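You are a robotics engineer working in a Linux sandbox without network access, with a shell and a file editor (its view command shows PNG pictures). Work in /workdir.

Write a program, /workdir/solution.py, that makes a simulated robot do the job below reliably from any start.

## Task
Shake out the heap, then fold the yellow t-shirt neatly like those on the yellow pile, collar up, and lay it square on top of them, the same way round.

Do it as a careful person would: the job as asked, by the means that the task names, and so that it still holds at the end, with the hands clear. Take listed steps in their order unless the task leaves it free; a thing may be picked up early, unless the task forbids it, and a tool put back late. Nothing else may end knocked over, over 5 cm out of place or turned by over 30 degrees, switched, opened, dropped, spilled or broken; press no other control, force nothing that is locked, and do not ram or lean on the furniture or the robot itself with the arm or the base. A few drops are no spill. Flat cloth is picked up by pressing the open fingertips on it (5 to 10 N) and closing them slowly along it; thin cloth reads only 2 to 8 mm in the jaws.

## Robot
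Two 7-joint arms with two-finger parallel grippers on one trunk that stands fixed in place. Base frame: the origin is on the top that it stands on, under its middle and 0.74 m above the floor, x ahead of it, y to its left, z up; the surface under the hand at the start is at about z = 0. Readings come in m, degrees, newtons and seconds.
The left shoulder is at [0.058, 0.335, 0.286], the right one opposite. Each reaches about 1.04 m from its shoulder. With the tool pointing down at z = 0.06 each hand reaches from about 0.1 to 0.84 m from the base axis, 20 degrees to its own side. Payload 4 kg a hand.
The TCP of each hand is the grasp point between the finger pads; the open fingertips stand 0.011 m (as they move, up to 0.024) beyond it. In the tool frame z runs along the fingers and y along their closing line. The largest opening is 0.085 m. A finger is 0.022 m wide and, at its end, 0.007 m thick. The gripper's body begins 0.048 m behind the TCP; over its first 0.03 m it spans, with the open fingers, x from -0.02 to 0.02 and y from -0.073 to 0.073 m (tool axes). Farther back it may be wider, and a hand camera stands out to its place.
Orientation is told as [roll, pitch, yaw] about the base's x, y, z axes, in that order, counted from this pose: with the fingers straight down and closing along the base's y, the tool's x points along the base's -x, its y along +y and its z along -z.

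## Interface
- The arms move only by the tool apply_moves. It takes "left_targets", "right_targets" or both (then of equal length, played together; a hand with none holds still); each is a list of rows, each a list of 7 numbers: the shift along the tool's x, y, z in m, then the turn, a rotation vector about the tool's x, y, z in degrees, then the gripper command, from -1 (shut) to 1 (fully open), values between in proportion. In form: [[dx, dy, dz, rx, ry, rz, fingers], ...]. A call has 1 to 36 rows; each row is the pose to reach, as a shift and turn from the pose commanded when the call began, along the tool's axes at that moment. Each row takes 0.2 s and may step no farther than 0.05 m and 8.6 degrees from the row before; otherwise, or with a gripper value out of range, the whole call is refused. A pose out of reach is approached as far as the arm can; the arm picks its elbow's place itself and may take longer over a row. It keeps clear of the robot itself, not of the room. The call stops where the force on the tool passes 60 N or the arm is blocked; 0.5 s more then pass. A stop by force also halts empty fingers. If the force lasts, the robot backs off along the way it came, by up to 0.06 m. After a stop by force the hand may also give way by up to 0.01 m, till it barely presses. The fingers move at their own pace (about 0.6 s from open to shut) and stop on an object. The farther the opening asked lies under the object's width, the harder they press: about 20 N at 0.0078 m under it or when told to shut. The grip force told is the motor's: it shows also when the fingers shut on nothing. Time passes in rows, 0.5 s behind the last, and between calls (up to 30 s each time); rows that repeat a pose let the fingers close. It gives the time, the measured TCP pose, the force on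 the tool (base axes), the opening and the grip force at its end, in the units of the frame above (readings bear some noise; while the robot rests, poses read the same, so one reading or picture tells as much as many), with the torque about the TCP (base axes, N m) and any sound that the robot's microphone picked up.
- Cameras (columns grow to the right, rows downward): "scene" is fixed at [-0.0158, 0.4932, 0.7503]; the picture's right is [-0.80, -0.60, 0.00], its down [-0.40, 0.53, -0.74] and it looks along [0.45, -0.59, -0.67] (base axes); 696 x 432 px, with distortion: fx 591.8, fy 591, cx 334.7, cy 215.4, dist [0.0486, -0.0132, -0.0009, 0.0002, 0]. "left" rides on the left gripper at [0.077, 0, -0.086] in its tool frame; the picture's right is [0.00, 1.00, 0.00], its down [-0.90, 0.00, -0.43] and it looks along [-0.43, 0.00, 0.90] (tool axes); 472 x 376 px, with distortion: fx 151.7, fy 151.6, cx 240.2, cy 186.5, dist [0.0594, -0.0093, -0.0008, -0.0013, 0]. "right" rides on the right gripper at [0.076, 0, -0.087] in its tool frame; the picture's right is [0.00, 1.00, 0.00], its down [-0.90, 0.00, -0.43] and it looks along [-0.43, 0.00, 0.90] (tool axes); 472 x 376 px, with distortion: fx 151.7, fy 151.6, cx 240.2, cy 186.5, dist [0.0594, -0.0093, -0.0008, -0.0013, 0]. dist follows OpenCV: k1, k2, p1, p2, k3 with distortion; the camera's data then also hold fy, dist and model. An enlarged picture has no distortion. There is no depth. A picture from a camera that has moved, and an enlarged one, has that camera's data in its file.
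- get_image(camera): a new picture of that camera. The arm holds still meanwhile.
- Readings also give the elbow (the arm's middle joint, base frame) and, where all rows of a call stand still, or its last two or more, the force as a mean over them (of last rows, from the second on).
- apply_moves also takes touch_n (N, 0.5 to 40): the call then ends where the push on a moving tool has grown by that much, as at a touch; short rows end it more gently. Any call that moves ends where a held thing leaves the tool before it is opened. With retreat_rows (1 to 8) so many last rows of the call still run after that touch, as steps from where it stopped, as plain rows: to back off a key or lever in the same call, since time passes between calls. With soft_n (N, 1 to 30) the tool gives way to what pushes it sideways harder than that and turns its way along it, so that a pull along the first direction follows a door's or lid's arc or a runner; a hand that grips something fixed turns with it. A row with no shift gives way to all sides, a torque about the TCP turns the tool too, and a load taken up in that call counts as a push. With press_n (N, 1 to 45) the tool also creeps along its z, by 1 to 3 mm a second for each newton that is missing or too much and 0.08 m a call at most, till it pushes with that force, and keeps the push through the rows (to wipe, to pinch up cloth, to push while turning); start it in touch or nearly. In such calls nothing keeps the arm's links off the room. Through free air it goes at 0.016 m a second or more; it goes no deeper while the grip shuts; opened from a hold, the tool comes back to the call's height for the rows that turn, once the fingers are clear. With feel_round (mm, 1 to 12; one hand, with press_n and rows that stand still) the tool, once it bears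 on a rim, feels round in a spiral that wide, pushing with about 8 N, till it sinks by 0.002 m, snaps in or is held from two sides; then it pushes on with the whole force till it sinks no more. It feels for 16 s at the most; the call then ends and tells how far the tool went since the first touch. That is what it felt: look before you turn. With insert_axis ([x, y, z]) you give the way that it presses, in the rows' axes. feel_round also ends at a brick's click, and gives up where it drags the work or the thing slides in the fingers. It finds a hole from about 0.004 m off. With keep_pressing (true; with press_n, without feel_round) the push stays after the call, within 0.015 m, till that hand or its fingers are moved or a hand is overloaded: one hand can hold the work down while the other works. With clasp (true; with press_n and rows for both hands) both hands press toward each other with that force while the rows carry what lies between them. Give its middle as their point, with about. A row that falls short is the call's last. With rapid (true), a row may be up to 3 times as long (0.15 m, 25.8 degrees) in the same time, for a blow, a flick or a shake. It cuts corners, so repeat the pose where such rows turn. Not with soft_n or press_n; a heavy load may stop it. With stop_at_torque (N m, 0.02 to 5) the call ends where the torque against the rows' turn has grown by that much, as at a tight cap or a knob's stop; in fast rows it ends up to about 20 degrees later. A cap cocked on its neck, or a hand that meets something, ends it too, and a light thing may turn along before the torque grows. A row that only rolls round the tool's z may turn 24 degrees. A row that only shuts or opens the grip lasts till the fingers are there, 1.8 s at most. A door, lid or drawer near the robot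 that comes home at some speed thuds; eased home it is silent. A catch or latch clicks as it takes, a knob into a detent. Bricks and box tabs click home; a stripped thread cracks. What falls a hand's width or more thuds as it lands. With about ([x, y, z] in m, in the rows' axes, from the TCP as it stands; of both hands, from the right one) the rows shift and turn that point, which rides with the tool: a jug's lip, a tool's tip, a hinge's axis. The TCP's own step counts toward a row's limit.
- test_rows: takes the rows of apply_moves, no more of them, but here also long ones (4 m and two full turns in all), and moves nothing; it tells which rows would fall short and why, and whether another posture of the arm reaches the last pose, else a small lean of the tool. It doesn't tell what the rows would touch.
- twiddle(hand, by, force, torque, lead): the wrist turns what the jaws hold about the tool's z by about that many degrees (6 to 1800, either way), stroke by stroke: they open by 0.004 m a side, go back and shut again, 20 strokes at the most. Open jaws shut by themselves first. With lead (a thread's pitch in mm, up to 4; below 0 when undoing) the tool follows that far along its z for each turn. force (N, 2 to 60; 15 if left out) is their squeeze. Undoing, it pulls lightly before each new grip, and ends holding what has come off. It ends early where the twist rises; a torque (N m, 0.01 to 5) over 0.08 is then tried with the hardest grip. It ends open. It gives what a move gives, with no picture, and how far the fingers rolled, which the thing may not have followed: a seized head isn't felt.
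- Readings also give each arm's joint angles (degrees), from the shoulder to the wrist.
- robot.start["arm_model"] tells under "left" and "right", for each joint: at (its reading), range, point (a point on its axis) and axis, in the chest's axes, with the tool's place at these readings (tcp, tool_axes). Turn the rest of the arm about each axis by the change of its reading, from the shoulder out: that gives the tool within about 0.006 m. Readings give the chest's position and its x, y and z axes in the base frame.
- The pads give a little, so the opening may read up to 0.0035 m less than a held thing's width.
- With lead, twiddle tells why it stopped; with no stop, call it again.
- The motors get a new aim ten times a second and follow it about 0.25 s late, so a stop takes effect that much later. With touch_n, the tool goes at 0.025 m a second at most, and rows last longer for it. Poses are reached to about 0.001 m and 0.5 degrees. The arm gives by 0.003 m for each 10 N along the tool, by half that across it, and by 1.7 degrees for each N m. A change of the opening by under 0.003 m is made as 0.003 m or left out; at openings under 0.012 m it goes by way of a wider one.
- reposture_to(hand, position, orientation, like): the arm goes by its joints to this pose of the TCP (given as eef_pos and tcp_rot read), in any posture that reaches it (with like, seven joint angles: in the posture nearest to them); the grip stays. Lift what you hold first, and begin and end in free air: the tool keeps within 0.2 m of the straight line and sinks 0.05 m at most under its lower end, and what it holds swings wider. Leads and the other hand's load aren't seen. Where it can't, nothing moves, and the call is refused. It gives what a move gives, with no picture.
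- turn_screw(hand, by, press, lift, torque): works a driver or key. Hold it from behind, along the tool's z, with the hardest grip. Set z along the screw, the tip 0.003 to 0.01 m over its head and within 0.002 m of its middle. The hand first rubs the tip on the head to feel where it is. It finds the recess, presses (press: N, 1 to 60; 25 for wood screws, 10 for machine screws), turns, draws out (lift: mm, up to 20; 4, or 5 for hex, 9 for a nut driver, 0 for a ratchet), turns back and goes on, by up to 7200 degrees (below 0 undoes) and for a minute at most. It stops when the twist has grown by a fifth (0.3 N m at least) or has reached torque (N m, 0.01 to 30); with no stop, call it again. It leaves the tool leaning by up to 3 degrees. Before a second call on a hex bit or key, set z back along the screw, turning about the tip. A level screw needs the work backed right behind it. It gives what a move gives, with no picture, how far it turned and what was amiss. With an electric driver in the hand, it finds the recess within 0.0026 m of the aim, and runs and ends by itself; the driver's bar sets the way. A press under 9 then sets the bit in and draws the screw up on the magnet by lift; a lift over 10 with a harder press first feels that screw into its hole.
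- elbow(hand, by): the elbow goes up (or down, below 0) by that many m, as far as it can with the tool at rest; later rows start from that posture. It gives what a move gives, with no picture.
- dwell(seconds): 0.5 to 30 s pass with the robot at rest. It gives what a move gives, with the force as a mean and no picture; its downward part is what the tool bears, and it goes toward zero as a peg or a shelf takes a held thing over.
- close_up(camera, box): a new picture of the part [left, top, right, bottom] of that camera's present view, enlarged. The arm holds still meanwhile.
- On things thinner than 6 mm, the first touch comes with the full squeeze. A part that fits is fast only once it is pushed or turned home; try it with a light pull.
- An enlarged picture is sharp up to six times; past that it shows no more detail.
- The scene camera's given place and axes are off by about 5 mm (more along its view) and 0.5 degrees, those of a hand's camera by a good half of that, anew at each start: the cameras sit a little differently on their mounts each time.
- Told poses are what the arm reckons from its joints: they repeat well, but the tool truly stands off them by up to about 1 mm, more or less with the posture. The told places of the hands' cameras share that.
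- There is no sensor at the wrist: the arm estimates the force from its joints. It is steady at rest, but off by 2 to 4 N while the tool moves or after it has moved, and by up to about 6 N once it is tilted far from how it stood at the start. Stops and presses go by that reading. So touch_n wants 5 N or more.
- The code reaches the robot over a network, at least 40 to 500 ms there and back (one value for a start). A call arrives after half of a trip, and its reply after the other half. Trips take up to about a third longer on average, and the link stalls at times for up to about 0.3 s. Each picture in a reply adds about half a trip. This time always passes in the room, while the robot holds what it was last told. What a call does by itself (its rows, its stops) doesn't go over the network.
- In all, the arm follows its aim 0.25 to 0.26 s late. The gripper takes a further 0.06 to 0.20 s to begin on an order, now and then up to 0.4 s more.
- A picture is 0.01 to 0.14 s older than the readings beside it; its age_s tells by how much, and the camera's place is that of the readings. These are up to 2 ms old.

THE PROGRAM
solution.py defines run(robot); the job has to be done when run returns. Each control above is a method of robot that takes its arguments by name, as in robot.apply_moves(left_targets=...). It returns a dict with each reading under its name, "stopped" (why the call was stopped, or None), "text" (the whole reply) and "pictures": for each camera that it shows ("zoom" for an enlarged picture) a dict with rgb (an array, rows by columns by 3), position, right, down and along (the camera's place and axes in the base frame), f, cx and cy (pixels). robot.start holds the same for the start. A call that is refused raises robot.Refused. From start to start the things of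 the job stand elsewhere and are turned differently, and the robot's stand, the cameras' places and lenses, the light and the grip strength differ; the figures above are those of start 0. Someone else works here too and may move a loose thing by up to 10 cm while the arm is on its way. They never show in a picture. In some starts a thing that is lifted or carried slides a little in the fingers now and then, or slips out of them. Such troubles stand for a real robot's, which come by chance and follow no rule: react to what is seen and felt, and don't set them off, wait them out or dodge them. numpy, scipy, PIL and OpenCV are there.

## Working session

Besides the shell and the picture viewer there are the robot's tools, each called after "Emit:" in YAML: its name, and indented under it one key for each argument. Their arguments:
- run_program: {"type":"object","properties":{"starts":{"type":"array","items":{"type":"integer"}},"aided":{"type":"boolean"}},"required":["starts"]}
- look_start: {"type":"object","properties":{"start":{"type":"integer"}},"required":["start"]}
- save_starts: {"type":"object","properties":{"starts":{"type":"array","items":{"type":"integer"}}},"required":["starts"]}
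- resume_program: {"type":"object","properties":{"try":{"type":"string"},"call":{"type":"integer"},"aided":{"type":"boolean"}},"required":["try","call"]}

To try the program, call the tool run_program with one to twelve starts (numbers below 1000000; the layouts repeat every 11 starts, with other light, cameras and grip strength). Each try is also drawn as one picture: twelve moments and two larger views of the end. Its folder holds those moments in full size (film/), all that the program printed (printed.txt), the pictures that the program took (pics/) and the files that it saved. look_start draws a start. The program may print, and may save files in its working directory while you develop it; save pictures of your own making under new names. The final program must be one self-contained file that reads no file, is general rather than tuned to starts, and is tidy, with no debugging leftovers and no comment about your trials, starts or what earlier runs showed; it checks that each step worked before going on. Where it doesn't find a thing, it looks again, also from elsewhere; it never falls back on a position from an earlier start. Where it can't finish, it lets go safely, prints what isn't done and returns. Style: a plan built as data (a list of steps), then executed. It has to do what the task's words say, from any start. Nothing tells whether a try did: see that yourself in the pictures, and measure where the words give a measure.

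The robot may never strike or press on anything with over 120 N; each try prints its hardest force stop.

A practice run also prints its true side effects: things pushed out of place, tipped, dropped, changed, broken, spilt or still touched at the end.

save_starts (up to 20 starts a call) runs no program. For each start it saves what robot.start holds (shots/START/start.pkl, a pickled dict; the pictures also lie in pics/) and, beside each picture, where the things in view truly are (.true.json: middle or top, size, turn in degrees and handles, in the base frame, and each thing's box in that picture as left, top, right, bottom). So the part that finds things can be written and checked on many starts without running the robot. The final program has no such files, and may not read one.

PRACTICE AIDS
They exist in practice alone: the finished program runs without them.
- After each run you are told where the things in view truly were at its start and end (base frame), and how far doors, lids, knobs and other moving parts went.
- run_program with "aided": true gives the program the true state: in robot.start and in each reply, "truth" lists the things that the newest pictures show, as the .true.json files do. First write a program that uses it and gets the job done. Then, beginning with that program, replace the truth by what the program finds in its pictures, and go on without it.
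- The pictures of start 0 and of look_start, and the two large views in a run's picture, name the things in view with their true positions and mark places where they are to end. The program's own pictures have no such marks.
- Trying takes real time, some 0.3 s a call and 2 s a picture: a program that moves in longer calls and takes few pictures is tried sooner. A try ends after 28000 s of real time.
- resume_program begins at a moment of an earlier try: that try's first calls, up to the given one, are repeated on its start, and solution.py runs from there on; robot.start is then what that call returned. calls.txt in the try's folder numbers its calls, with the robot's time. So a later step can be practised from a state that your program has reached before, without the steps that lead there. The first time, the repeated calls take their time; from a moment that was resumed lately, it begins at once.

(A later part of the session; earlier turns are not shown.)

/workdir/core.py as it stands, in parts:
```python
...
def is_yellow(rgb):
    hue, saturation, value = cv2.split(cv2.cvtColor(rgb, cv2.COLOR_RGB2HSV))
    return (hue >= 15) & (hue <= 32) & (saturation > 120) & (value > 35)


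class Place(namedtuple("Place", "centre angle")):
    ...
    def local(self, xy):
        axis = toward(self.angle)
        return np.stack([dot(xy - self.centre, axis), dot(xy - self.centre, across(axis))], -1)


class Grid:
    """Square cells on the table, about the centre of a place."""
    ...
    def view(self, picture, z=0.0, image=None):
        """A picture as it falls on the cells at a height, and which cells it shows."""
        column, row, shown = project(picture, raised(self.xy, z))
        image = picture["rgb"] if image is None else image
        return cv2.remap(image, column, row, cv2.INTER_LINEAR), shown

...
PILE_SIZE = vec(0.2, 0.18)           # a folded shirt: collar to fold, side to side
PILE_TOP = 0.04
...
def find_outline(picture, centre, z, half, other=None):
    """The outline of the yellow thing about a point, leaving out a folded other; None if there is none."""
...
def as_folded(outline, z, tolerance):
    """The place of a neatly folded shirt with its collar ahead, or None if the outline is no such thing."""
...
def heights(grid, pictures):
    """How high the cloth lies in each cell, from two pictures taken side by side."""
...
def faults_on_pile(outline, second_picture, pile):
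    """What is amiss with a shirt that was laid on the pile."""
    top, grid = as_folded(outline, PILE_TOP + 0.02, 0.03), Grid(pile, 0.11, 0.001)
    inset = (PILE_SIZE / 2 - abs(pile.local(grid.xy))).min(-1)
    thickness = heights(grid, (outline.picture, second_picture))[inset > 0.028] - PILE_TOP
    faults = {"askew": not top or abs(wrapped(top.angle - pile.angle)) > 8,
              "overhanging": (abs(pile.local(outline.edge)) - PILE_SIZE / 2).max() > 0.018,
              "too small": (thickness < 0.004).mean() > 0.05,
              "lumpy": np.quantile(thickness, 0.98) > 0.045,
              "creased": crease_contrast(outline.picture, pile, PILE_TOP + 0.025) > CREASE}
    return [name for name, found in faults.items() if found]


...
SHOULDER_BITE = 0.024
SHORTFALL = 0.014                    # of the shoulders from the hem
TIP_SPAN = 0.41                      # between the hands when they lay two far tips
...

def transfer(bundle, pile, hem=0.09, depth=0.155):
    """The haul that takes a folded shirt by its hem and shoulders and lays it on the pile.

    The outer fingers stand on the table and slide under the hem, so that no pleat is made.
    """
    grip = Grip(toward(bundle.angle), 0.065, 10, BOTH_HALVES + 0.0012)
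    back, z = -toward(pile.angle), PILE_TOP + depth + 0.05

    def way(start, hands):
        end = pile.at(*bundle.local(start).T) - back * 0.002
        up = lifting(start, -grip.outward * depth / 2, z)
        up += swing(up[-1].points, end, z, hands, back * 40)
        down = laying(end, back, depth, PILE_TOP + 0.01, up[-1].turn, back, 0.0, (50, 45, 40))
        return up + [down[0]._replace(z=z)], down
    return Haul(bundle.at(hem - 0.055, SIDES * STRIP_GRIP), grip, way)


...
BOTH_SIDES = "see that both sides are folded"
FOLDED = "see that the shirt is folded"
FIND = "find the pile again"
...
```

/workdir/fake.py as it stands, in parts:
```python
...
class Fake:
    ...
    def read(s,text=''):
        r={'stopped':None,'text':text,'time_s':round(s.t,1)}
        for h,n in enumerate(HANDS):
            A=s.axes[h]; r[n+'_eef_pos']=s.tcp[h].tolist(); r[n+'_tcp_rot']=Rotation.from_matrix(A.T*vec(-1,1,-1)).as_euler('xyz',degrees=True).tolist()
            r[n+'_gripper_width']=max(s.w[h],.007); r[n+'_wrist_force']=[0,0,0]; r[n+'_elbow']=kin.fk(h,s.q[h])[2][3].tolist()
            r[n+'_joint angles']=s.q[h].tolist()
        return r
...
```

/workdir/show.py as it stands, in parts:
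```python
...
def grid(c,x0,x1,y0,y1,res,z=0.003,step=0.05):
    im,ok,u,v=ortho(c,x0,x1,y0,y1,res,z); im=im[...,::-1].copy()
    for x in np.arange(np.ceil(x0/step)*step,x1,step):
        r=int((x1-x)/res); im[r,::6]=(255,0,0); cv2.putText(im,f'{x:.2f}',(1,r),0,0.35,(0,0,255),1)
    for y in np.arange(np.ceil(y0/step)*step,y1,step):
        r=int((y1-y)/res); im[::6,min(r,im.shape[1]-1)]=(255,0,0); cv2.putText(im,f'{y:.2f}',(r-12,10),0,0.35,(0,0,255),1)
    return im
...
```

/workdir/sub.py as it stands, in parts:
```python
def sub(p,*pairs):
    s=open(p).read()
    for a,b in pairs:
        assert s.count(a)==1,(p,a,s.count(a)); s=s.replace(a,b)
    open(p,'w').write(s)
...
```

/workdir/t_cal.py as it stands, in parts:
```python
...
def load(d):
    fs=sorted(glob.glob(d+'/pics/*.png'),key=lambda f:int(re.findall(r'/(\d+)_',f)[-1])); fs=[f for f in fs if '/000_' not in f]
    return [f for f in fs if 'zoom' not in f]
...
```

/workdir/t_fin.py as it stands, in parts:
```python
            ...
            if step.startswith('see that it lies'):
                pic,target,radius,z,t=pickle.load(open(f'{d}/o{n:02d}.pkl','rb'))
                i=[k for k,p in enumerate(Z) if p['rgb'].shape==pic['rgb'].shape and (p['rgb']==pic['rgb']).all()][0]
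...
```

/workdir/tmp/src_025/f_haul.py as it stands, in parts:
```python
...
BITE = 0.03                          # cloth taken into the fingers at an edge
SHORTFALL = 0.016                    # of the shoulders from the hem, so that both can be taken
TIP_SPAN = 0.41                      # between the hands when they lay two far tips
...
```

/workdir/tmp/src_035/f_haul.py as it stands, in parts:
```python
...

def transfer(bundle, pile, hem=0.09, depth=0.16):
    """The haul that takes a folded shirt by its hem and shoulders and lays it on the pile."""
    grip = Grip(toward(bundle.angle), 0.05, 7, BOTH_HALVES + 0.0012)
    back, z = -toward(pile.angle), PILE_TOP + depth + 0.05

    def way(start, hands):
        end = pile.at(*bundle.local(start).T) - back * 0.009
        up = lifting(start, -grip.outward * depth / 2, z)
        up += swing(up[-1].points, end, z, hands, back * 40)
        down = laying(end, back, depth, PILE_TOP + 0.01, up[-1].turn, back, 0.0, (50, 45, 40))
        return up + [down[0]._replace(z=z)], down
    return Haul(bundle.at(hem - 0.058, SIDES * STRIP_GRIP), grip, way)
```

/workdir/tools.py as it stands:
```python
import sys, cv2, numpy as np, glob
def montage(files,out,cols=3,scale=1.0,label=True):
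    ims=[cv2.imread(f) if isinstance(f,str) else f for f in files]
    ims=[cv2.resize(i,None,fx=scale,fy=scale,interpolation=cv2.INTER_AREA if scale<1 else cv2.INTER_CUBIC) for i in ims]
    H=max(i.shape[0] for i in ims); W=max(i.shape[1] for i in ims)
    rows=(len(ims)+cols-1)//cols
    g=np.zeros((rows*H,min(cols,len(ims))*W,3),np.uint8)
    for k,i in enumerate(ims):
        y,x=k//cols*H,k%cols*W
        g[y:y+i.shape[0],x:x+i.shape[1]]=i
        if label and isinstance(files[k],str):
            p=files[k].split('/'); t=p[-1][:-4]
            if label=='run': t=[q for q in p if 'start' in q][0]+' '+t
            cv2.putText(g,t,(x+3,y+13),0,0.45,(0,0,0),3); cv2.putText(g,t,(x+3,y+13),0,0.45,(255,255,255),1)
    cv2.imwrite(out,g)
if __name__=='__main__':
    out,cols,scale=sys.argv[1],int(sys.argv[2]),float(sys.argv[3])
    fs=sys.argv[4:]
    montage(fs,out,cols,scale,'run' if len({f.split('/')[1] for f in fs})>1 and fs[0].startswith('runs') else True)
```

View /workdir/tmp/m.png

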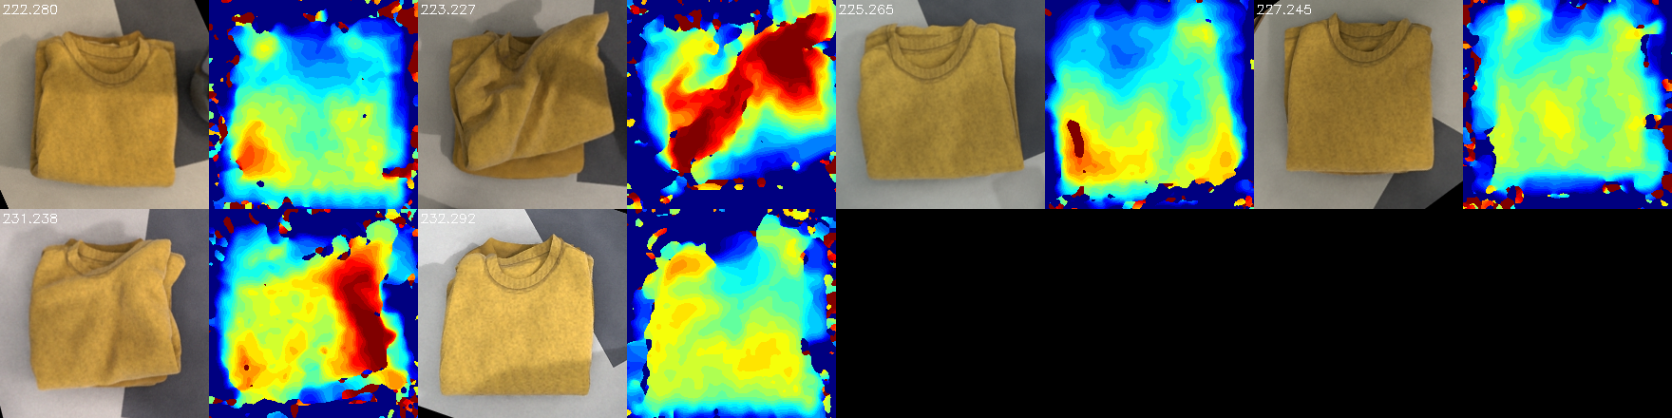

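```bash
cd /workdir && export OMP_NUM_THREADS=1 OPENBLAS_NUM_THREADS=1 && cat > ed.py <<'E'
from sub import *
sub('src/f_haul.py',("SHORTFALL = 0.014 ","SHORTFALL = 0.016 "),("hem=0.09, depth=0.155","hem=0.09, depth=0.16"))
sub('src/e_cloth.py',
('''    inset = (PILE_SIZE / 2 - abs(pile.local(grid.xy))).min(-1)
    thickness = heights(grid, (outline.picture, second_picture))[inset > 0.028] - PILE_TOP
''','''    thickness = heights(grid, (outline.picture, second_picture)) - PILE_TOP
    covered = (thickness > 0.004) & is_yellow(grid.view(outline.picture, PILE_TOP + 0.015)[0])
    inner, middle = (abs(pile.local(grid.xy)) < PILE_SIZE / 2 - 0.028).all(-1), abs(grid.ticks) < 0.06
    size = np.quantile([covered[:, middle].sum(0), covered[middle].sum(1)], 0.8, axis=1) * grid.cell
'''),
('''              "too small": (thickness < 0.004).mean() > 0.05,
              "lumpy": np.quantile(thickness, 0.98) > 0.045,
''','''              "short of an edge": covered[inner].mean() < 0.95,
              "too small": (size < PILE_SIZE - 0.026).any(),
              "lumpy": np.quantile(thickness[inner], 0.98) > 0.045,
'''))
E
python3 ed.py && ./build.sh && python3 - <<'E'
import pickle
from core import *
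for f in ('tmp/finals037.pkl','tmp/finals035.pkl'):
  for name,pic,b,pile in pickle.load(open(f,'rb')):
    print(name[9:],faults_on_pile(find_outline(pic,pile.centre,.055,.27),b,pile),end='; ')
E
echo; awk 'length>110{print FILENAME":"FNR": "length}' src/*.py; for k in 228 223 225; do echo == $k; awk '/STEP fold the collar/{p=1} /STEP trials/{p=0} p' runs/037_start$k/log.txt | sed -E 's/ e[0-9.]+//g' | grep -E 'take|apply|strain|truth' | cut -c1-220; done
```

```text
222.280 []; 223.227 ['askew', 'overhanging', 'too small', 'lumpy', 'creased']; 225.265 []; 227.245 []; 231.238 ['too small', 'lumpy']; 232.292 []; 197.156 ['too small']; 198.194 []; 199.198 ['creased']; 199.414 ['lumpy']; 199.552 []; 200.206 []; 201.208 []; 202.162 []; 203.195 ['short of an edge', 'too small', 'lumpy']; 203.345 ['too small', 'lumpy']; 203.477 ['too small', 'lumpy']; 203.623 []; 204.173 ['lumpy']; 204.590 []; 205.235 []; 206.220 ['too small', 'lumpy']; 206.406 ['lumpy']; 206.688 ['too small', 'lumpy']; 206.863 ['lumpy']; 206.999 ['lumpy', 'creased']; 207.208 ['too small']; 208.305 []; 
src/b_arms.py:162: 114
src/f_haul.py:59: 111
src/f_haul.py:172: 111
src/f_haul.py:199: 113
src/g_layout.py:18: 111
== 228
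> take [[0.256, -0.198], [0.18, -0.082]] ([-0.84, -0.543],0.0340,0,0.0015,0.0000,7) (15.3478,(1,0),[122.903, 122.903]) 
  #105 apply 17  t285.3 (9s)  l [0.163,-0.088,0.028] F[0,-2,4] w0.034 J[62,43,-21,108,26,34,-43] | r [0.249,-0.212,0.029] F[0,1,6] w0.0357 J[-12,40,-31,138,10,19,-67] |
  #106 apply 11 {'press_n': 7} t288.4 (18s)  l [0.172,-0.084,0.028] F[-2,-1,7] w0.002 J[60,42,-21,109,26,33,-41] | r [0.256,-0.208,0.03] F[-2,-2,9] w0.002 J[-11,39,-31,136,9,21,-68] |
< take [[0.25, -0.203], [0.171, -0.084]]
  #107 apply 18  t293.0 (59s)  l [0.45,0.098,0.035] F[1,0,3] w0.0017 J[-14,65,-46,86,10,59,29] | r [0.525,-0.025,0.04] F[0,-1,0] w0.0017 J[29,71,-12,40,9,96,-94] |
  #108 apply 3  t294.5 (19s)  l [0.441,0.091,0.044] F[2,3,2] w0.0296 J[-14,64,-46,88,9,58,28] | r [0.514,-0.032,0.046] F[1,-1,-1] w0.0296 J[28,68,-13,46,8,93,-95] |
  #109 apply 4  t296.4 (10s)  l [0.457,0.108,0.136] F[2,1,0] w0.0296 J[-16,56,-50,83,5,70,27] | r [0.528,-0.024,0.144] F[-1,0,-1] w0.0296 J[28,62,-14,40,9,101,-95] |
  #110 apply 12  t300.7 (3s)  l [0.397,0.03,0.343] F[2,1,1] w0.0296 J[15,24,-43,75,16,86,-14] | r [0.273,-0.38,0.404] F[0,1,0] w0.0296 J[-5,-13,6,100,1,94,11] |
  #112 truth [[0.488, 0.082, 0.015], [0.527, -0.001, 0.02], [0.427, -0.078, 0.009], [0.359, -0.038, 0.005]] [0.487, 0.017, 0.006] 0.31 0.045
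> take [[0.431, 0.077], [0.506, -0.041]] ([0.84, 0.543],0.0580,18,0.0010,0.0000,7) (3.4574,(0,1),[122.856, 122.856]) 
  #113 apply 15  t306.8 (11s)  l [0.459,0.099,0.039] F[0,0,2] w0.0588 J[-6,54,-42,96,20,46,16] | r [0.537,-0.023,0.038] F[1,-1,-2] w0.0575 J[29,65,-3,51,-2,83,-89] |
  #114 apply 12 {'press_n': 7} t310.1 (32s)  l [0.452,0.093,0.028] F[1,1,7] w0.0065 J[-5,54,-41,98,21,44,16] | r [0.53,-0.025,0.029] F[0,1,9] w0.0085 J[29,64,-3,54,-2,80,-89] |
< take [[0.447, 0.087], [0.523, -0.027]]
  #117 apply 9  t314.8 (41s)  l [0.389,0.052,0.236] F[1,1,0] w0.0044 J[-6,31,-53,94,9,64,11] | r [0.468,-0.068,0.23] F[0,0,-1] w0.0075 J[28,43,-4,60,-3,97,-88] |
  #120 apply 9  t318.6 (28s)  l [0.325,0.011,0.19] F[0,2,2] w0.0041 J[-12,53,-57,96,-6,63,21] | r [0.398,-0.11,0.194] F[1,-1,-1] w0.0071 J[28,48,-4,67,-1,104,-91] |
  #121 apply 11  t321.8 (30s)  l [0.461,0.099,0.039] F[-2,0,3] w0.0044 J[-13,68,-45,79,7,67,32] | r [0.533,-0.022,0.043] F[0,-1,-1] w0.0071 J[32,70,-1,40,-1,95,-90] |
  #122 apply 3  t323.2 (13s)  l [0.448,0.09,0.053] F[0,2,0] w0.0405 J[-13,66,-46,82,6,66,30] | r [0.517,-0.032,0.052] F[1,0,-1] w0.0405 J[31,66,-2,48,-1,91,-90] |
  #123 apply 4  t325.8 (11s)  l [0.469,0.108,0.142] F[1,1,0] w0.0401 J[-15,60,-49,76,4,78,28] | r [0.531,-0.025,0.149] F[0,0,-1] w0.0405 J[32,60,-1,41,-1,100,-90] |
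  #124 apply 12  t330.0 (4s)  l [0.392,0.025,0.343] F[0,0,1] w0.0405 J[16,24,-42,76,16,86,-14] | r [0.271,-0.379,0.404] F[0,0,-1] w0.0405 J[-4,-14,6,100,2,93,11] |
  #126 truth [[0.483, 0.088, 0.013], [0.54, 0.019, 0.018], [0.432, -0.087, 0.009], [0.379, -0.052, 0.005]] [0.476, 0.016, 0.007] 0.31 0.04
> take [[0.429, 0.079], [0.519, -0.029]] ([0.732, 0.681],0.0560,18,0.0010,0.0000,7) (3.7249,(0,1),[132.955, 132.955]) 
  #127 apply 15  t336.2 (10s)  l [0.452,0.106,0.039] F[1,-1,0] w0.0564 J[-6,50,-38,102,17,39,9] | r [0.546,-0.007,0.038] F[0,0,-1] w0.0564 J[32,68,-4,44,2,87,-82] |
  #128 apply 12 {'press_n': 7} t339.5 (21s)  l [0.435,0.088,0.027] F[2,2,4] w0.0068 J[-3,51,-37,104,17,35,7] | r [0.528,-0.023,0.027] F[2,0,5] w0.0065 J[31,64,-4,54,2,80,-82] |
< take [[0.431, 0.081], [0.521, -0.027]]
  #131 apply 9  t343.5 (31s)  l [0.382,0.039,0.236] F[2,0,0] w0.0068 J[-7,32,-51,95,1,62,-1] | r [0.47,-0.075,0.234] F[0,-1,-1] w0.0065 J[30,37,-4,70,3,86,-80] |
  #135 apply 9  t350.0 (21s)  l [0.324,-0.016,0.19] F[0,1,4] w0.0068 J[9,39,-17,102,-43,67,46] | r [0.413,-0.128,0.194] F[1,0,-1] w0.0061 J[32,47,-1,68,5,103,-81] |
  #136 apply 11  t353.1 (27s)  l [0.443,0.094,0.04] F[0,-1,2] w0.0065 J[5,55,-7,90,-31,63,55] | r [0.53,-0.019,0.044] F[0,0,-1] w0.0065 J[34,70,-2,40,3,94,-83] |
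  #137 apply 3  t355.4 (14s)  l [0.431,0.084,0.052] F[1,1,0] w0.0408 J[6,53,-8,92,-32,62,54] | r [0.517,-0.032,0.052] F[0,0,-2] w0.0405 J[33,66,-2,48,3,90,-83] |
  #138 apply 4  t357.3 (8s)  l [0.45,0.102,0.144] F[2,2,0] w0.0405 J[5,45,-7,86,-29,75,48] | r [0.529,-0.022,0.149] F[0,0,-2] w0.0401 J[33,60,-1,41,2,101,-82] |
  #139 apply 12  t361.1 (4s)  l [0.398,0.022,0.344] F[2,1,1] w0.0405 J[41,20,-2,75,1,85,0] | r [0.272,-0.381,0.405] F[0,0,-1] w0.0401 J[-4,-13,7,100,2,94,11] |
  #141 truth [[0.475, 0.082, 0.013], [0.535, 0.017, 0.015], [0.381, -0.1, 0.022], [0.359, -0.053, 0.034]] [0.311, -0.11, 0.002] 0.38 0.054
== 223
> take [[0.406, 0.007], [0.327, 0.14]] ([-0.874, -0.487],0.0340,0,0.0015,0.0000,7) (36.0840,(1,0),[119.116, 119.116]) 
  #119 apply 14  t280.5 (10s)  l [0.313,0.131,0.03] F[0,0,3] w0.034 J[34,34,-8,126,16,24,7] | r [0.394,-0.004,0.03] F[0,2,2] w0.0344 J[31,43,-13,104,3,32,-104] |
  #120 apply 11 {'press_n': 7} t283.3 (20s)  l [0.322,0.135,0.028] F[-1,-3,6] w0.0015 J[32,35,-8,126,16,24,9] | r [0.402,0.002,0.028] F[-2,-2,7] w0.0032 J[32,44,-12,102,3,33,-104] |
< take [[0.401, 0.005], [0.321, 0.137]]
  #121 apply 18  t287.5 (56s)  l [0.606,0.297,0.036] F[-1,0,-1] w0.0015 J[-10,74,-21,38,3,98,59] | r [0.666,0.149,0.037] F[-1,1,4] w0.0032 J[32,70,-10,39,2,56,-99] |
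  #122 apply 3  t288.7 (8s)  l [0.596,0.292,0.044] F[1,1,-2] w0.0296 J[-11,72,-21,43,2,96,58] | r [0.678,0.154,0.039] F[0,0,0] w0.0304 J[32,73,-10,32,2,60,-99] |
  strain 3.2 far 1 at 0.0 of 3 [[0.584, 0.285, 0.024, 120.029, -28.524, -17.589], [0.681, 0.161, 0.016, 115.767, 7.602, 15.216]]
  #123 apply 4  t290.1 (9s)  l [0.612,0.303,0.138] F[1,0,-2] w0.0296 J[-12,65,-22,39,1,102,57] | r [0.674,0.143,0.139] F[0,1,0] w0.03 J[31,62,-10,40,0,61,-99] |
  #124 apply 17  t294.1 (6s)  l [0.55,0.23,0.343] F[2,-1,2] w0.0296 J[2,27,-16,65,7,88,22] | r [0.27,-0.38,0.403] F[0,0,0] w0.03 J[-20,-14,-4,100,-1,93,19] |
  #126 truth [[0.644, 0.278, 0.019], [0.68, 0.182, 0.018], [0.595, 0.216, 0.016], [0.524, 0.165, 0.013]] [0.641, 0.239, 0.006] 0.3 0.047
> take [[0.589, 0.28], [0.659, 0.159]] ([0.852, 0.524],0.0600,33,0.0010,0.0000,7) (171.4215,(0,1),[301.608, 301.608]) 
  #127 apply 20  t300.1 (5s)  l [0.611,0.292,0.184] F[-1,-1,0] w0.0604 J[-1,56,11,45,-22,102,-86] | r [0.611,0.071,0.19] F[0,1,-1] w0.06 J[19,59,-32,40,10,80,23] |
  #128 apply 6  t302.0 (2s)  l [0.623,0.304,0.098] F[1,1,-1] w0.0604 J[-2,67,15,40,-29,102,-111] | r [0.683,0.161,0.099] F[0,1,0] w0.06 J[18,71,-36,40,7,54,34] |
  #130 apply 4  t305.0 (3s)  l [0.624,0.304,0.045] F[1,0,2] w0.0604 J[-3,72,14,39,-30,99,-111] | r [0.683,0.161,0.045] F[0,2,-1] w0.06 J[21,71,-19,47,-20,45,24] |
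  #131 apply 17 {'press_n': 5} t309.5 (43s)  l [0.608,0.29,0.026] F[-5,-3,12] w0.0072 J[-2,71,14,46,-30,94,-109] | r [0.673,0.165,0.028] F[-2,3,10] w0.0068 J[20,72,-20,50,-20,41,25] |
< take [[0.598, 0.281], [0.674, 0.179]]
  #134 apply 14  t313.1 (43s)  l [0.537,0.243,0.232] F[4,-3,0] w0.0068 J[24,33,25,77,-14,80,-116] | r [0.61,0.132,0.23] F[-1,3,0] w0.0065 J[30,53,-15,41,-1,73,49] |
  #137 apply 10  t315.9 (34s)  l [0.474,0.206,0.19] F[3,-3,0] w0.0065 J[7,51,16,69,-33,106,-110] | r [0.54,0.091,0.198] F[-2,4,1] w0.0065 J[30,56,-19,40,3,88,72] |
  #138 apply 11  t318.8 (30s)  l [0.61,0.291,0.043] F[2,-5,-1] w0.0068 J[-1,73,18,40,-33,102,-109] | r [0.671,0.173,0.045] F[-2,4,1] w0.0065 J[32,70,-16,39,9,53,75] |
  #139 apply 3  t320.8 (17s)  l [0.596,0.283,0.052] F[1,0,-2] w0.0409 J[1,69,18,46,-33,99,-108] | r [0.69,0.179,0.048] F[0,0,0] w0.0405 J[33,74,-16,29,9,59,76] |
  strain 4.2 far 1 at 0.0 of 3 [[0.585, 0.274, 0.032, 302.988, -27.566, -21.574], [0.695, 0.186, 0.026, 294.24, 10.824, 17.119]]
  #140 apply 4  t322.9 (12s)  l [0.614,0.297,0.147] F[0,1,-1] w0.0409 J[-1,64,18,39,-32,108,-111] | r [0.68,0.168,0.149] F[0,1,1] w0.0405 J[31,62,-16,40,9,56,74] |
  #141 apply 18  t327.3 (4s)  l [0.57,0.146,0.344] F[0,0,-2] w0.0409 J[26,33,14,55,-8,93,-77] | r [0.27,-0.378,0.405] F[0,-1,1] w0.0405 J[6,-14,13,100,4,94,3] |
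  #143 truth [[0.64, 0.291, 0.019], [0.691, 0.205, 0.019], [0.62, 0.168, 0.02], [0.589, 0.138, 0.013]] [0.667, 0.22, 0.031] 0.27 0.06
> take [[0.597, 0.249], [0.704, 0.155]] ([0.525, 0.851],0.0580,18,0.0010,0.0000,7) (93.7002,(0,1),[148.339, 148.339]) 
  #144 apply 22  t333.1 (13s)  l [0.613,0.283,0.039] F[0,0,1] w0.0587 J[-13,54,-14,80,-11,52,38] | r [0.702,0.184,0.035] F[1,1,1] w0.0583 J[54,75,13,39,30,48,-53] |
  #145 apply 12 {'press_n': 7} t336.5 (37s)  l [0.611,0.274,0.027] F[1,1,7] w0.0068 J[-13,54,-14,81,-11,49,38] | r [0.705,0.18,0.03] F[1,4,12] w0.0084 J[54,75,14,41,30,46,-54] |
< take [[0.61, 0.266], [0.72, 0.179]]
  #148 apply 14  t340.1 (39s)  l [0.573,0.208,0.234] F[1,-1,-1] w0.0044 J[1,34,-8,74,-9,73,18] | r [0.673,0.11,0.228] F[1,1,0] w0.0072 J[39,53,2,40,7,67,-69] |
  #151 apply 10  t342.9 (28s)  l [0.534,0.144,0.19] F[0,-1,-2] w0.0044 J[-12,53,-20,71,-29,84,36] | r [0.628,0.046,0.196] F[2,0,1] w0.0072 J[46,56,7,41,17,81,-62] |
  #152 apply 11  t345.7 (28s)  l [0.62,0.281,0.04] F[0,0,-1] w0.0044 J[-14,72,-13,46,-18,90,44] | r [0.71,0.178,0.042] F[1,0,1] w0.0072 J[46,71,7,40,15,46,-71] |
  #153 apply 3  t346.9 (10s)  l [0.612,0.268,0.053] F[1,1,0] w0.0405 J[-14,69,-13,50,-18,88,43] | r [0.714,0.197,0.047] F[2,0,1] w0.0401 J[47,74,7,31,14,51,-70] |
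  strain 3.8 apartL 19 at 0.0 of 3 [[0.604, 0.255, 0.035, 148.316, -21.284, -33.874], [0.726, 0.199, 0.026, 162.892, 29.924, 4.837]]
  #154 apply 4  t348.2 (10s)  l [0.624,0.289,0.144] F[1,-1,-2] w0.0405 J[-15,65,-14,41,-18,100,39] | r [0.694,0.193,0.141] F[1,0,0] w0.0401 J[48,63,6,40,14,51,-68] |
  #155 apply 18  t352.7 (5s)  l [0.602,0.217,0.344] F[1,-1,0] w0.0405 J[9,35,-6,50,4,95,26] | r [0.268,-0.379,0.401] F[1,0,1] w0.0401 J[4,-15,13,101,3,93,10] |
  #157 truth [[0.648, 0.294, 0.016], [0.714, 0.215, 0.015], [0.629, 0.201, 0.015], [0.586, 0.147, 0.013]] [0.679, 0.236, 0.015] 0.28 0.052
> take [[0.599, 0.26], [0.715, 0.182]] ([0.549, 0.836],0.0560,18,0.0010,0.0000,7) (115.0051,(0,1),[326.689, 146.689]) 
  #158 apply 21  t358.2 (4s)  l [0.616,0.278,0.187] F[1,0,2] w0.0564 J[8,45,21,65,-27,82,-93] | r [0.638,0.095,0.194] F[1,0,1] w0.056 J[40,55,-2,41,13,73,-44] |
  #159 apply 9  t360.6 (5s)  l [0.617,0.291,0.04] F[-1,0,0] w0.0564 J[7,56,24,75,-41,68,-113] | r [0.716,0.206,0.036] F[2,0,1] w0.056 J[54,76,13,39,30,42,-49] |
  #160 apply 12 {'press_n': 7} t363.5 (29s)  l [0.604,0.269,0.028] F[4,1,5] w0.004 J[9,56,24,79,-42,64,-113] | r [0.714,0.191,0.028] F[2,3,13] w0.0072 J[54,74,15,46,31,36,-53] |
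< take [[0.602, 0.261], [0.731, 0.192]]
  #163 apply 14  t367.1 (38s)  l [0.563,0.207,0.233] F[1,0,-2] w0.004 J[15,38,26,73,-35,85,-125] | r [0.68,0.122,0.225] F[1,1,0] w0.0068 J[38,54,0,41,6,63,-67] |
  #165 apply 5  t370.3 (16s)  l [0.564,0.21,0.236] F[0,0,-1] w0.004 J[2,34,8,79,-32,77,-118] | r [0.682,0.125,0.237] F[1,2,0] w0.0068 J[39,51,1,45,6,59,-70] |
  #168 apply 9  t372.9 (26s)  l [0.522,0.141,0.19] F[0,0,-1] w0.004 J[1,50,4,72,-43,93,-130] | r [0.633,0.06,0.197] F[2,1,2] w0.0065 J[47,56,8,41,17,79,-62] |
  #169 apply 11  t375.9 (31s)  l [0.61,0.277,0.04] F[-1,-1,1] w0.004 J[-6,69,10,51,-37,92,-125] | r [0.718,0.19,0.041] F[1,1,1] w0.0065 J[46,72,7,40,16,41,-68] |
  #170 apply 3  t377.1 (8s)  l [0.602,0.264,0.052] F[2,1,-2] w0.0401 J[-5,67,10,55,-37,91,-125] | r [0.721,0.209,0.045] F[1,1,2] w0.0405 J[47,75,7,32,15,46,-68] |
  strain 3.3 far 1 at 0.0 of 3 [[0.594, 0.251, 0.034, 326.845, -21.293, -33.985], [0.734, 0.212, 0.025, 166.566, 31.947, 7.384]]
  #171 apply 4  t378.4 (9s)  l [0.615,0.286,0.144] F[0,0,-2] w0.0401 J[-7,62,10,46,-36,102,-130] | r [0.7,0.204,0.14] F[1,1,0] w0.0405 J[48,64,6,40,15,48,-66] |
  #172 apply 18  t383.5 (4s)  l [0.6,0.154,0.342] F[0,1,1] w0.0401 J[17,38,-1,46,0,96,-54] | r [0.269,-0.379,0.404] F[0,1,0] w0.0405 J[3,-14,12,100,3,94,10] |
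  #174 truth [[0.647, 0.286, 0.016], [0.717, 0.215, 0.013], [0.631, 0.201, 0.011], [0.579, 0.145, 0.013]] [0.678, 0.236, 0.015] 0.27 0.049
  #175 apply 13  t387.8 (3s)  l [0.271,0.379,0.404] F[2,0,0] w0.0401 J[-3,-14,7,100,2,93,11] | r [0.108,0.122,0.317] F[0,1,0] w0.0405 J[54,27,-48,79,20,83,-78] |
  #177 truth [[0.647, 0.286, 0.016], [0.717, 0.215, 0.013], [0.631, 0.201, 0.011], [0.579, 0.145, 0.013]] [0.678, 0.236, 0.015] 0.27 0.049
> take [[0.592, 0.254], [0.711, 0.179]] ([0.549, 0.836],0.0550,10,0.0010,0.0000,7) (78.4883,(0,1),[326.689, 326.689]) 
  #178 apply 20  t393.0 (5s)  l [0.583,0.291,0.173] F[-2,0,0] w0.0547 J[4,37,11,82,-19,66,-118] | r [0.667,0.19,0.163] F[-1,1,1] w0.0557 J[30,68,-55,39,64,67,87] |
  #179 apply 7  t395.1 (7s)  l [0.608,0.281,0.034] F[0,0,0] w0.0547 J[5,51,12,83,-27,52,-124] | r [0.712,0.201,0.03] F[2,1,4] w0.0557 J[39,80,-41,37,82,58,114] |
  #180 apply 12 {'press_n': 7} t398.7 (35s)  l [0.602,0.27,0.029] F[3,1,6] w0.0051 J[6,51,11,85,-27,50,-124] | r [0.71,0.193,0.029] F[1,3,10] w0.0076 J[37,78,-40,42,83,56,110] |
< take [[0.601, 0.265], [0.725, 0.194]]
  #183 apply 14  t402.3 (34s)  l [0.56,0.209,0.274] F[1,-1,-2] w0.0047 J[11,30,12,76,-24,78,-131] | r [0.677,0.124,0.268] F[0,0,0] w0.0072 J[22,59,-57,39,55,74,89] |
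  #187 apply 17  t408.8 (46s)  l [0.226,0.171,0.272] F[2,1,1] w0.0047 J[33,24,-9,98,-1,99,-93] | r [0.14,0.052,0.271] F[-2,1,0] w0.0068 J[18,13,-32,119,-47,54,28] |
  #188 apply 7  t410.7 (23s)  l [0.129,0.253,0.229] F[0,0,1] w0.0047 J[33,26,-8,120,-2,89,-94] | r [0.041,0.135,0.231] F[-1,0,0] w0.0068 J[27,28,-48,125,-71,28,42] |
  #189 apply 11  t413.7 (27s)  l [0.253,0.152,0.081] F[0,1,0] w0.0047 J[34,44,-6,104,-1,70,-91] | r [0.166,0.033,0.08] F[-3,0,0] w0.0068 J[19,42,-32,128,-54,25,56] |
  #190 apply 3  t414.9 (10s)  l [0.241,0.161,0.093] F[1,-1,-1] w0.0401 J[34,42,-6,107,-1,70,-91] | r [0.154,0.043,0.093] F[-2,-1,0] w0.0395 J[21,40,-32,128,-54,25,53] |
  #191 apply 4  t416.4 (9s)  l [0.263,0.148,0.185] F[0,0,0] w0.0395 J[32,34,-7,98,-1,87,-92] | r [0.172,0.024,0.184] F[-2,0,-1] w0.0395 J[19,24,-27,124,-44,45,39] |
  #192 apply 10  t419.2 (4s)  l [0.271,0.381,0.403] F[-1,-1,1] w0.0401 J[10,-14,16,100,4,94,7] | r [0.123,0.103,0.343] F[2,0,2] w0.0395 J[66,19,-23,78,8,84,-40] |
  #194 truth [[0.25, 0.111, 0.048], [0.173, 0.04, 0.051], [0.186, 0.107, 0.057], [0.122, 0.176, 0.053]] [0.2, 0.075, 0.042] 0.24 0.104
  #195 apply 2  t420.4 (1s)  l [0.272,0.38,0.403] F[0,-1,1] w0.0401 J[10,-14,16,100,4,94,7] | r [0.184,0.05,0.344] F[2,-1,0] w0.0395 J[56,13,-21,85,5,82,-28] |
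  #197 truth [[0.25, 0.111, 0.048], [0.173, 0.04, 0.051], [0.186, 0.107, 0.057], [0.122, 0.176, 0.053]] [0.2, 0.075, 0.042] 0.24 0.104
== 225
> take [[0.308, -0.264], [0.216, -0.165]] ([-0.684, -0.73],0.0340,0,0.0015,0.0000,7) (6.2508,(1,0),[136.858, 136.858]) 
  #156 apply 17  t381.1 (9s)  l [0.205,-0.178,0.03] F[-2,0,-1] w0.0344 J[62,50,-20,90,23,44,-52] | r [0.299,-0.279,0.03] F[2,1,3] w0.0344 J[-5,33,-9,136,-8,20,-38] |
  #157 apply 11 {'press_n': 7} t384.2 (23s)  l [0.211,-0.173,0.028] F[-2,0,7] w0.0 J[62,49,-20,90,23,43,-51] | r [0.306,-0.272,0.029] F[1,-3,6] w0.0025 J[-3,33,-9,135,-9,20,-39] |
  #158 apply 4  t385.7 (13s)  l [0.209,-0.171,0.026] F[-2,-1,2] w0.0423 J[62,50,-20,90,23,44,-51] | r [0.306,-0.272,0.029] F[1,-2,6] w0.0025 J[-3,33,-9,135,-9,20,-39] |
  #159 apply 11 {'press_n': 7} t388.6 (28s)  l [0.218,-0.163,0.028] F[-2,1,9] w0.0059 J[61,49,-20,92,23,43,-51] | r [0.306,-0.272,0.029] F[1,-2,6] w0.0025 J[-3,33,-9,135,-9,20,-39] |
< take [[0.303, -0.269], [0.218, -0.163]]
  #160 apply 18  t393.0 (45s)  l [0.43,0.069,0.031] F[-2,-2,2] w0.0053 J[-17,66,-50,97,11,45,15] | r [0.528,-0.03,0.038] F[1,1,4] w0.0025 J[34,70,4,40,-2,95,-77] |
  #161 apply 3  t395.1 (19s)  l [0.422,0.06,0.04] F[-1,0,-1] w0.03 J[-17,64,-51,98,10,44,14] | r [0.519,-0.04,0.044] F[2,2,3] w0.0305 J[34,67,4,46,-1,92,-76] |
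  #162 apply 4  t396.7 (10s)  l [0.437,0.081,0.132] F[-1,-1,-2] w0.03 J[-21,56,-56,94,6,56,12] | r [0.531,-0.03,0.141] F[1,0,1] w0.0305 J[34,61,4,40,-2,101,-77] |
  #163 apply 12  t400.1 (7s)  l [0.4,0.002,0.343] F[-2,0,0] w0.03 J[16,29,-48,70,22,89,-17] | r [0.27,-0.381,0.403] F[3,1,0] w0.0305 J[3,-14,12,100,3,93,9] |
  #165 truth [[0.461, 0.082, 0.015], [0.522, -0.008, 0.017], [0.439, -0.07, 0.013], [0.387, -0.022, 0.014]] [0.493, 0.026, 0.006] 0.3 0.04
> take [[0.42, 0.056], [0.514, -0.048]] ([0.701, 0.713],0.0560,18,0.0010,0.0000,7) (3.1930,(0,1),[135.516, 135.516]) 
  #166 apply 15  t404.8 (5s)  l [0.443,0.083,0.039] F[-3,0,-1] w0.056 J[-6,52,-43,103,23,38,-2] | r [0.538,-0.023,0.038] F[0,-1,2] w0.0563 J[32,65,-1,50,0,84,-78] |
  #167 apply 12 {'press_n': 7} t408.4 (33s)  l [0.427,0.064,0.029] F[-1,1,6] w0.0067 J[-3,52,-41,105,23,34,-4] | r [0.522,-0.039,0.03] F[2,4,8] w0.0076 J[31,62,-1,58,0,78,-78] |
< take [[0.424, 0.057], [0.515, -0.043]]
  #170 apply 9  t411.7 (28s)  l [0.376,0.013,0.233] F[-2,-1,-1] w0.0059 J[-8,36,-57,95,6,60,-11] | r [0.465,-0.093,0.234] F[2,2,1] w0.0073 J[30,34,-1,75,1,83,-76] |
  #174 apply 9  t417.3 (24s)  l [0.322,-0.044,0.187] F[-1,0,0] w0.0059 J[8,43,-21,103,-47,64,37] | r [0.412,-0.148,0.192] F[2,0,2] w0.0073 J[35,48,2,68,8,104,-78] |
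  #175 apply 11  t420.2 (28s)  l [0.435,0.071,0.039] F[-3,-2,-1] w0.0059 J[3,55,-13,93,-32,58,53] | r [0.525,-0.034,0.043] F[2,2,3] w0.0073 J[34,70,2,40,1,97,-79] |
  #176 apply 3  t421.6 (10s)  l [0.425,0.059,0.053] F[0,0,-1] w0.04 J[4,53,-14,94,-33,57,52] | r [0.511,-0.047,0.052] F[2,1,1] w0.04 J[34,66,1,47,1,93,-79] |
  #177 apply 4  t423.1 (9s)  l [0.442,0.082,0.142] F[-1,0,-1] w0.04 J[2,44,-12,90,-31,70,47] | r [0.526,-0.035,0.148] F[2,0,2] w0.04 J[34,60,2,41,1,102,-78] |
  #178 apply 12  t426.4 (4s)  l [0.4,0.006,0.344] F[-2,0,0] w0.04 J[40,22,-5,72,2,86,-2] | r [0.269,-0.38,0.405] F[2,-1,2] w0.04 J[0,-14,9,100,2,94,10] |
  #180 truth [[0.458, 0.079, 0.011], [0.519, -0.01, 0.025], [0.427, -0.067, 0.012], [0.39, -0.033, 0.012]] [0.489, 0.023, 0.01] 0.29 0.036
> take [[0.417, 0.049], [0.511, -0.055]] ([0.707, 0.707],0.0580,18,0.0010,0.0000,7) (2.9881,(0,1),[135.0, 135.0]) 
  #181 apply 15  t431.1 (5s)  l [0.441,0.078,0.038] F[-1,0,0] w0.058 J[15,44,-10,104,-20,37,36] | r [0.538,-0.03,0.038] F[0,2,2] w0.058 J[30,65,-3,51,2,83,-79] |
  #182 apply 12 {'press_n': 7} t434.3 (30s)  l [0.438,0.07,0.028] F[0,1,7] w0.0076 J[15,45,-10,104,-20,35,36] | r [0.533,-0.036,0.03] F[-1,0,10] w0.0081 J[30,64,-3,54,2,80,-79] |
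< take [[0.434, 0.063], [0.526, -0.039]]
  #185 apply 9  t437.4 (28s)  l [0.386,0.019,0.233] F[-1,-2,-2] w0.0059 J[20,26,-11,94,-22,66,15] | r [0.476,-0.09,0.233] F[1,2,1] w0.0073 J[30,35,-3,73,3,84,-77] |
  #188 apply 9  t440.7 (21s)  l [0.331,-0.038,0.189] F[-1,-1,1] w0.0048 J[9,41,-20,101,-45,64,43] | r [0.422,-0.144,0.194] F[-1,2,2] w0.0067 J[32,47,0,68,7,102,-77] |
  #189 apply 11  t443.9 (25s)  l [0.446,0.077,0.041] F[-1,-1,-1] w0.0048 J[3,55,-11,91,-32,59,53] | r [0.535,-0.03,0.044] F[-1,0,1] w0.0067 J[33,70,-1,40,4,95,-80] |
  #190 apply 3  t445.2 (9s)  l [0.436,0.066,0.054] F[-2,0,-1] w0.04 J[4,53,-12,93,-32,58,52] | r [0.521,-0.044,0.052] F[1,1,1] w0.04 J[33,66,-1,48,4,91,-80] |
  #191 apply 4  t446.7 (8s)  l [0.452,0.087,0.145] F[-2,0,-2] w0.04 J[2,45,-11,88,-30,71,46] | r [0.535,-0.033,0.149] F[1,3,1] w0.04 J[33,60,-1,41,4,101,-79] |
  #192 apply 12  t450.7 (4s)  l [0.4,0.003,0.343] F[-2,0,0] w0.04 J[40,22,-5,72,2,86,-1] | r [0.274,-0.38,0.406] F[0,0,2] w0.04 J[-3,-13,7,100,2,94,11] |
  #194 truth [[0.458, 0.081, 0.013], [0.525, 0.0, 0.023], [0.43, -0.055, 0.013], [0.385, -0.043, 0.012]] [0.492, 0.03, 0.012] 0.3 0.038
> take [[0.424, 0.055], [0.523, -0.044]] ([0.69, 0.724],0.0600,33,0.0010,0.0000,7) (19.9278,(0,1),[316.397, 136.397]) 
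  #195 apply 19  t457.2 (3s)  l [0.438,0.066,0.205] F[-2,-1,-1] w0.0599 J[31,30,18,92,-35,71,-86] | r [0.47,-0.117,0.224] F[2,-1,0] w0.0599 J[29,37,-10,73,15,87,-62] |
  #196 apply 10  t460.7 (3s)  l [0.45,0.09,0.044] F[-2,0,0] w0.0599 J[22,47,20,108,-64,58,-100] | r [0.545,-0.008,0.046] F[1,0,2] w0.0599 J[44,72,-1,39,21,94,-71] |
  #197 apply 17 {'press_n': 5} t464.9 (21s)  l [0.437,0.071,0.027] F[-5,-4,13] w0.0076 J[23,49,18,109,-68,55,-98] | r [0.536,-0.023,0.027] F[1,-3,13] w0.0081 J[44,71,-1,45,21,90,-72] |
< take [[0.433, 0.058], [0.535, -0.036]]
  #200 apply 10  t468.4 (29s)  l [0.39,0.018,0.227] F[0,-2,1] w0.0067 J[35,31,22,95,-46,79,-127] | r [0.489,-0.082,0.231] F[-1,0,2] w0.0073 J[33,48,-3,52,9,104,-77] |
  #203 apply 7  t471.1 (16s)  l [0.334,-0.046,0.19] F[0,-2,0] w0.0067 J[35,40,17,99,-58,81,-124] | r [0.433,-0.142,0.193] F[-1,0,1] w0.0073 J[33,48,-3,66,12,103,-79] |
  #204 apply 11  t474.1 (21s)  l [0.444,0.07,0.039] F[-1,0,1] w0.0067 J[25,57,22,89,-52,76,-113] | r [0.542,-0.026,0.044] F[-1,1,1] w0.0073 J[35,70,-2,40,9,94,-80] |
  #205 apply 3  t476.1 (11s)  l [0.434,0.06,0.052] F[-1,1,0] w0.04 J[26,54,22,91,-52,76,-114] | r [0.529,-0.04,0.052] F[0,2,1] w0.0403 J[35,66,-2,48,9,90,-81] |
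  #206 apply 4  t477.8 (8s)  l [0.452,0.078,0.143] F[-2,0,-1] w0.04 J[25,46,24,86,-48,85,-120] | r [0.538,-0.027,0.149] F[0,1,2] w0.0403 J[36,60,-2,41,9,100,-79] |
  #207 apply 18  t482.2 (3s)  l [0.298,0.338,0.367] F[-1,-1,-2] w0.04 J[16,-8,20,103,-2,89,-13] | r [0.418,-0.012,0.315] F[0,0,0] w0.0403 J[34,27,-14,71,7,86,-64] |
  #208 apply 3  t483.6 (3s)  l [0.27,0.381,0.403] F[-3,0,0] w0.04 J[17,-15,22,100,5,94,6] | r [0.396,-0.01,0.344] F[1,1,1] w0.0403 J[33,22,-16,73,6,86,-62] |
  #210 truth [[0.468, 0.087, 0.012], [0.537, 0.01, 0.02], [0.443, -0.034, 0.013], [0.392, -0.034, 0.011]] [0.499, 0.038, 0.007] 0.3 0.039
  #211 apply 10  t487.3 (3s)  l [0.183,0.158,0.316] F[-3,0,-1] w0.04 J[30,-13,-18,115,-4,77,-28] | r [0.269,-0.38,0.403] F[-1,2,0] w0.0403 J[3,-14,12,101,3,93,8] |
  #213 truth [[0.468, 0.087, 0.012], [0.537, 0.01, 0.02], [0.443, -0.034, 0.013], [0.392, -0.034, 0.011]] [0.499, 0.038, 0.007] 0.3 0.039
> take [[0.428, 0.06], [0.529, -0.036]] ([0.673, 0.74],0.0550,10,0.0010,0.0000,7) (4.8576,(0,1),[137.726, 137.726]) 
  #214 apply 15  t492.4 (6s)  l [0.448,0.085,0.035] F[-3,-1,-1] w0.0549 J[18,42,-10,106,-8,30,22] | r [0.552,-0.015,0.033] F[2,0,2] w0.0552 J[31,61,-1,58,-1,72,-74] |
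  #215 apply 12 {'press_n': 7} t495.6 (22s)  l [0.441,0.072,0.029] F[0,0,9] w0.0067 J[20,42,-10,107,-9,29,21] | r [0.543,-0.025,0.03] F[3,2,7] w0.0073 J[31,60,-1,62,-1,69,-74] |
< take [[0.44, 0.068], [0.539, -0.026]]
  #218 apply 9  t498.8 (23s)  l [0.391,0.018,0.274] F[-3,-1,-1] w0.0064 J[26,21,-11,89,-10,69,4] | r [0.493,-0.081,0.275] F[1,0,1] w0.0067 J[26,34,-2,66,-3,89,-70] |
  #221 apply 20  t504.3 (38s)  l [0.177,0.239,0.23] F[0,0,0] w0.0059 J[6,29,-24,114,-3,90,76] | r [0.12,0.108,0.229] F[-1,2,2] w0.0064 J[44,30,-7,108,-53,66,-131] |
  #222 apply 11  t507.3 (23s)  l [0.326,0.179,0.08] F[-1,-1,-2] w0.0064 J[11,51,-20,93,5,78,75] | r [0.27,0.05,0.08] F[-1,2,2] w0.0064 J[37,45,1,102,-44,59,-118] |
  #223 apply 3  t508.6 (9s)  l [0.312,0.184,0.094] F[0,-1,-2] w0.0403 J[10,49,-21,96,5,78,75] | r [0.256,0.056,0.094] F[0,2,3] w0.0403 J[38,43,1,104,-44,59,-120] |
  #224 apply 4  t510.1 (11s)  l [0.339,0.178,0.183] F[0,-1,-1] w0.0403 J[9,43,-22,87,3,93,75] | r [0.277,0.042,0.183] F[-1,4,0] w0.0403 J[37,34,3,99,-39,71,-127] |
  #225 apply 18  t514.5 (5s)  l [0.245,0.192,0.342] F[-3,-1,-2] w0.0403 J[6,-12,-24,109,-4,82,73] | r [0.271,-0.38,0.403] F[2,0,1] w0.0403 J[13,-14,19,100,4,94,7] |
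  #227 truth [[0.344, 0.164, 0.048], [0.293, 0.069, 0.063], [0.212, 0.153, 0.054], [0.196, 0.188, 0.051]] [0.307, 0.118, 0.056] 0.3 0.081
  #228 apply 2  t516.3 (1s)  l [0.166,0.208,0.343] F[-2,0,-1] w0.0403 J[8,-24,-23,115,-8,87,73] | r [0.271,-0.38,0.403] F[1,0,2] w0.0403 J[13,-14,19,100,4,94,7] |
  #230 truth [[0.344, 0.164, 0.048], [0.293, 0.069, 0.063], [0.212, 0.153, 0.054], [0.196, 0.188, 0.051]] [0.307, 0.118, 0.056] 0.3 0.081
```

```bash
cd /workdir && export OMP_NUM_THREADS=1 OPENBLAS_NUM_THREADS=1 && cat > t_hf.py <<'E'
import glob,re,pickle
from core import *
from tools import montage
rows=[]
for d in sorted(glob.glob('runs/03[2-7]_start*')):
    try: L=open(d+'/log.txt').read().split('\n')
    except OSError: continue
    n=0; st=''; W=None
    for l in L:
        if l.startswith('== STEP'):
            st=l[8:]
            if st.startswith('fold the collar'): W=[]
        if st.startswith('fold the collar') and 'press_n' in l: W.append([float(x) for x in re.findall(r' w([0-9.]+)',l)])
        if l.startswith('< look'):
            n+=1
            if st.startswith('see that the shirt is folded') and W:
                p,target,radius,z,t=pickle.load(open(f'{d}/o{n:02d}.pkl','rb')); o=find_outline(p,target,.012,.25); B=as_folded(o,.02,.06)
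                if B:
                    im=np.ascontiguousarray(Grid(B,.11,.0014).view(p,.015)[0][::-1,::-1,::-1]); cv2.putText(im,f"{d[-3:]} {W[-1][0]*1e3:.1f} {W[-1][1]*1e3:.1f} x{len(W)}",(2,150),0,.42,(0,0,255),1); rows.append((min(W[-1]),im))
                W=None
rows.sort(key=lambda r:r[0]); montage([r[1] for r in rows],'tmp/m.png',10,1.1); print(len(rows))
E
python3 t_hf.py
```

```text
35
```

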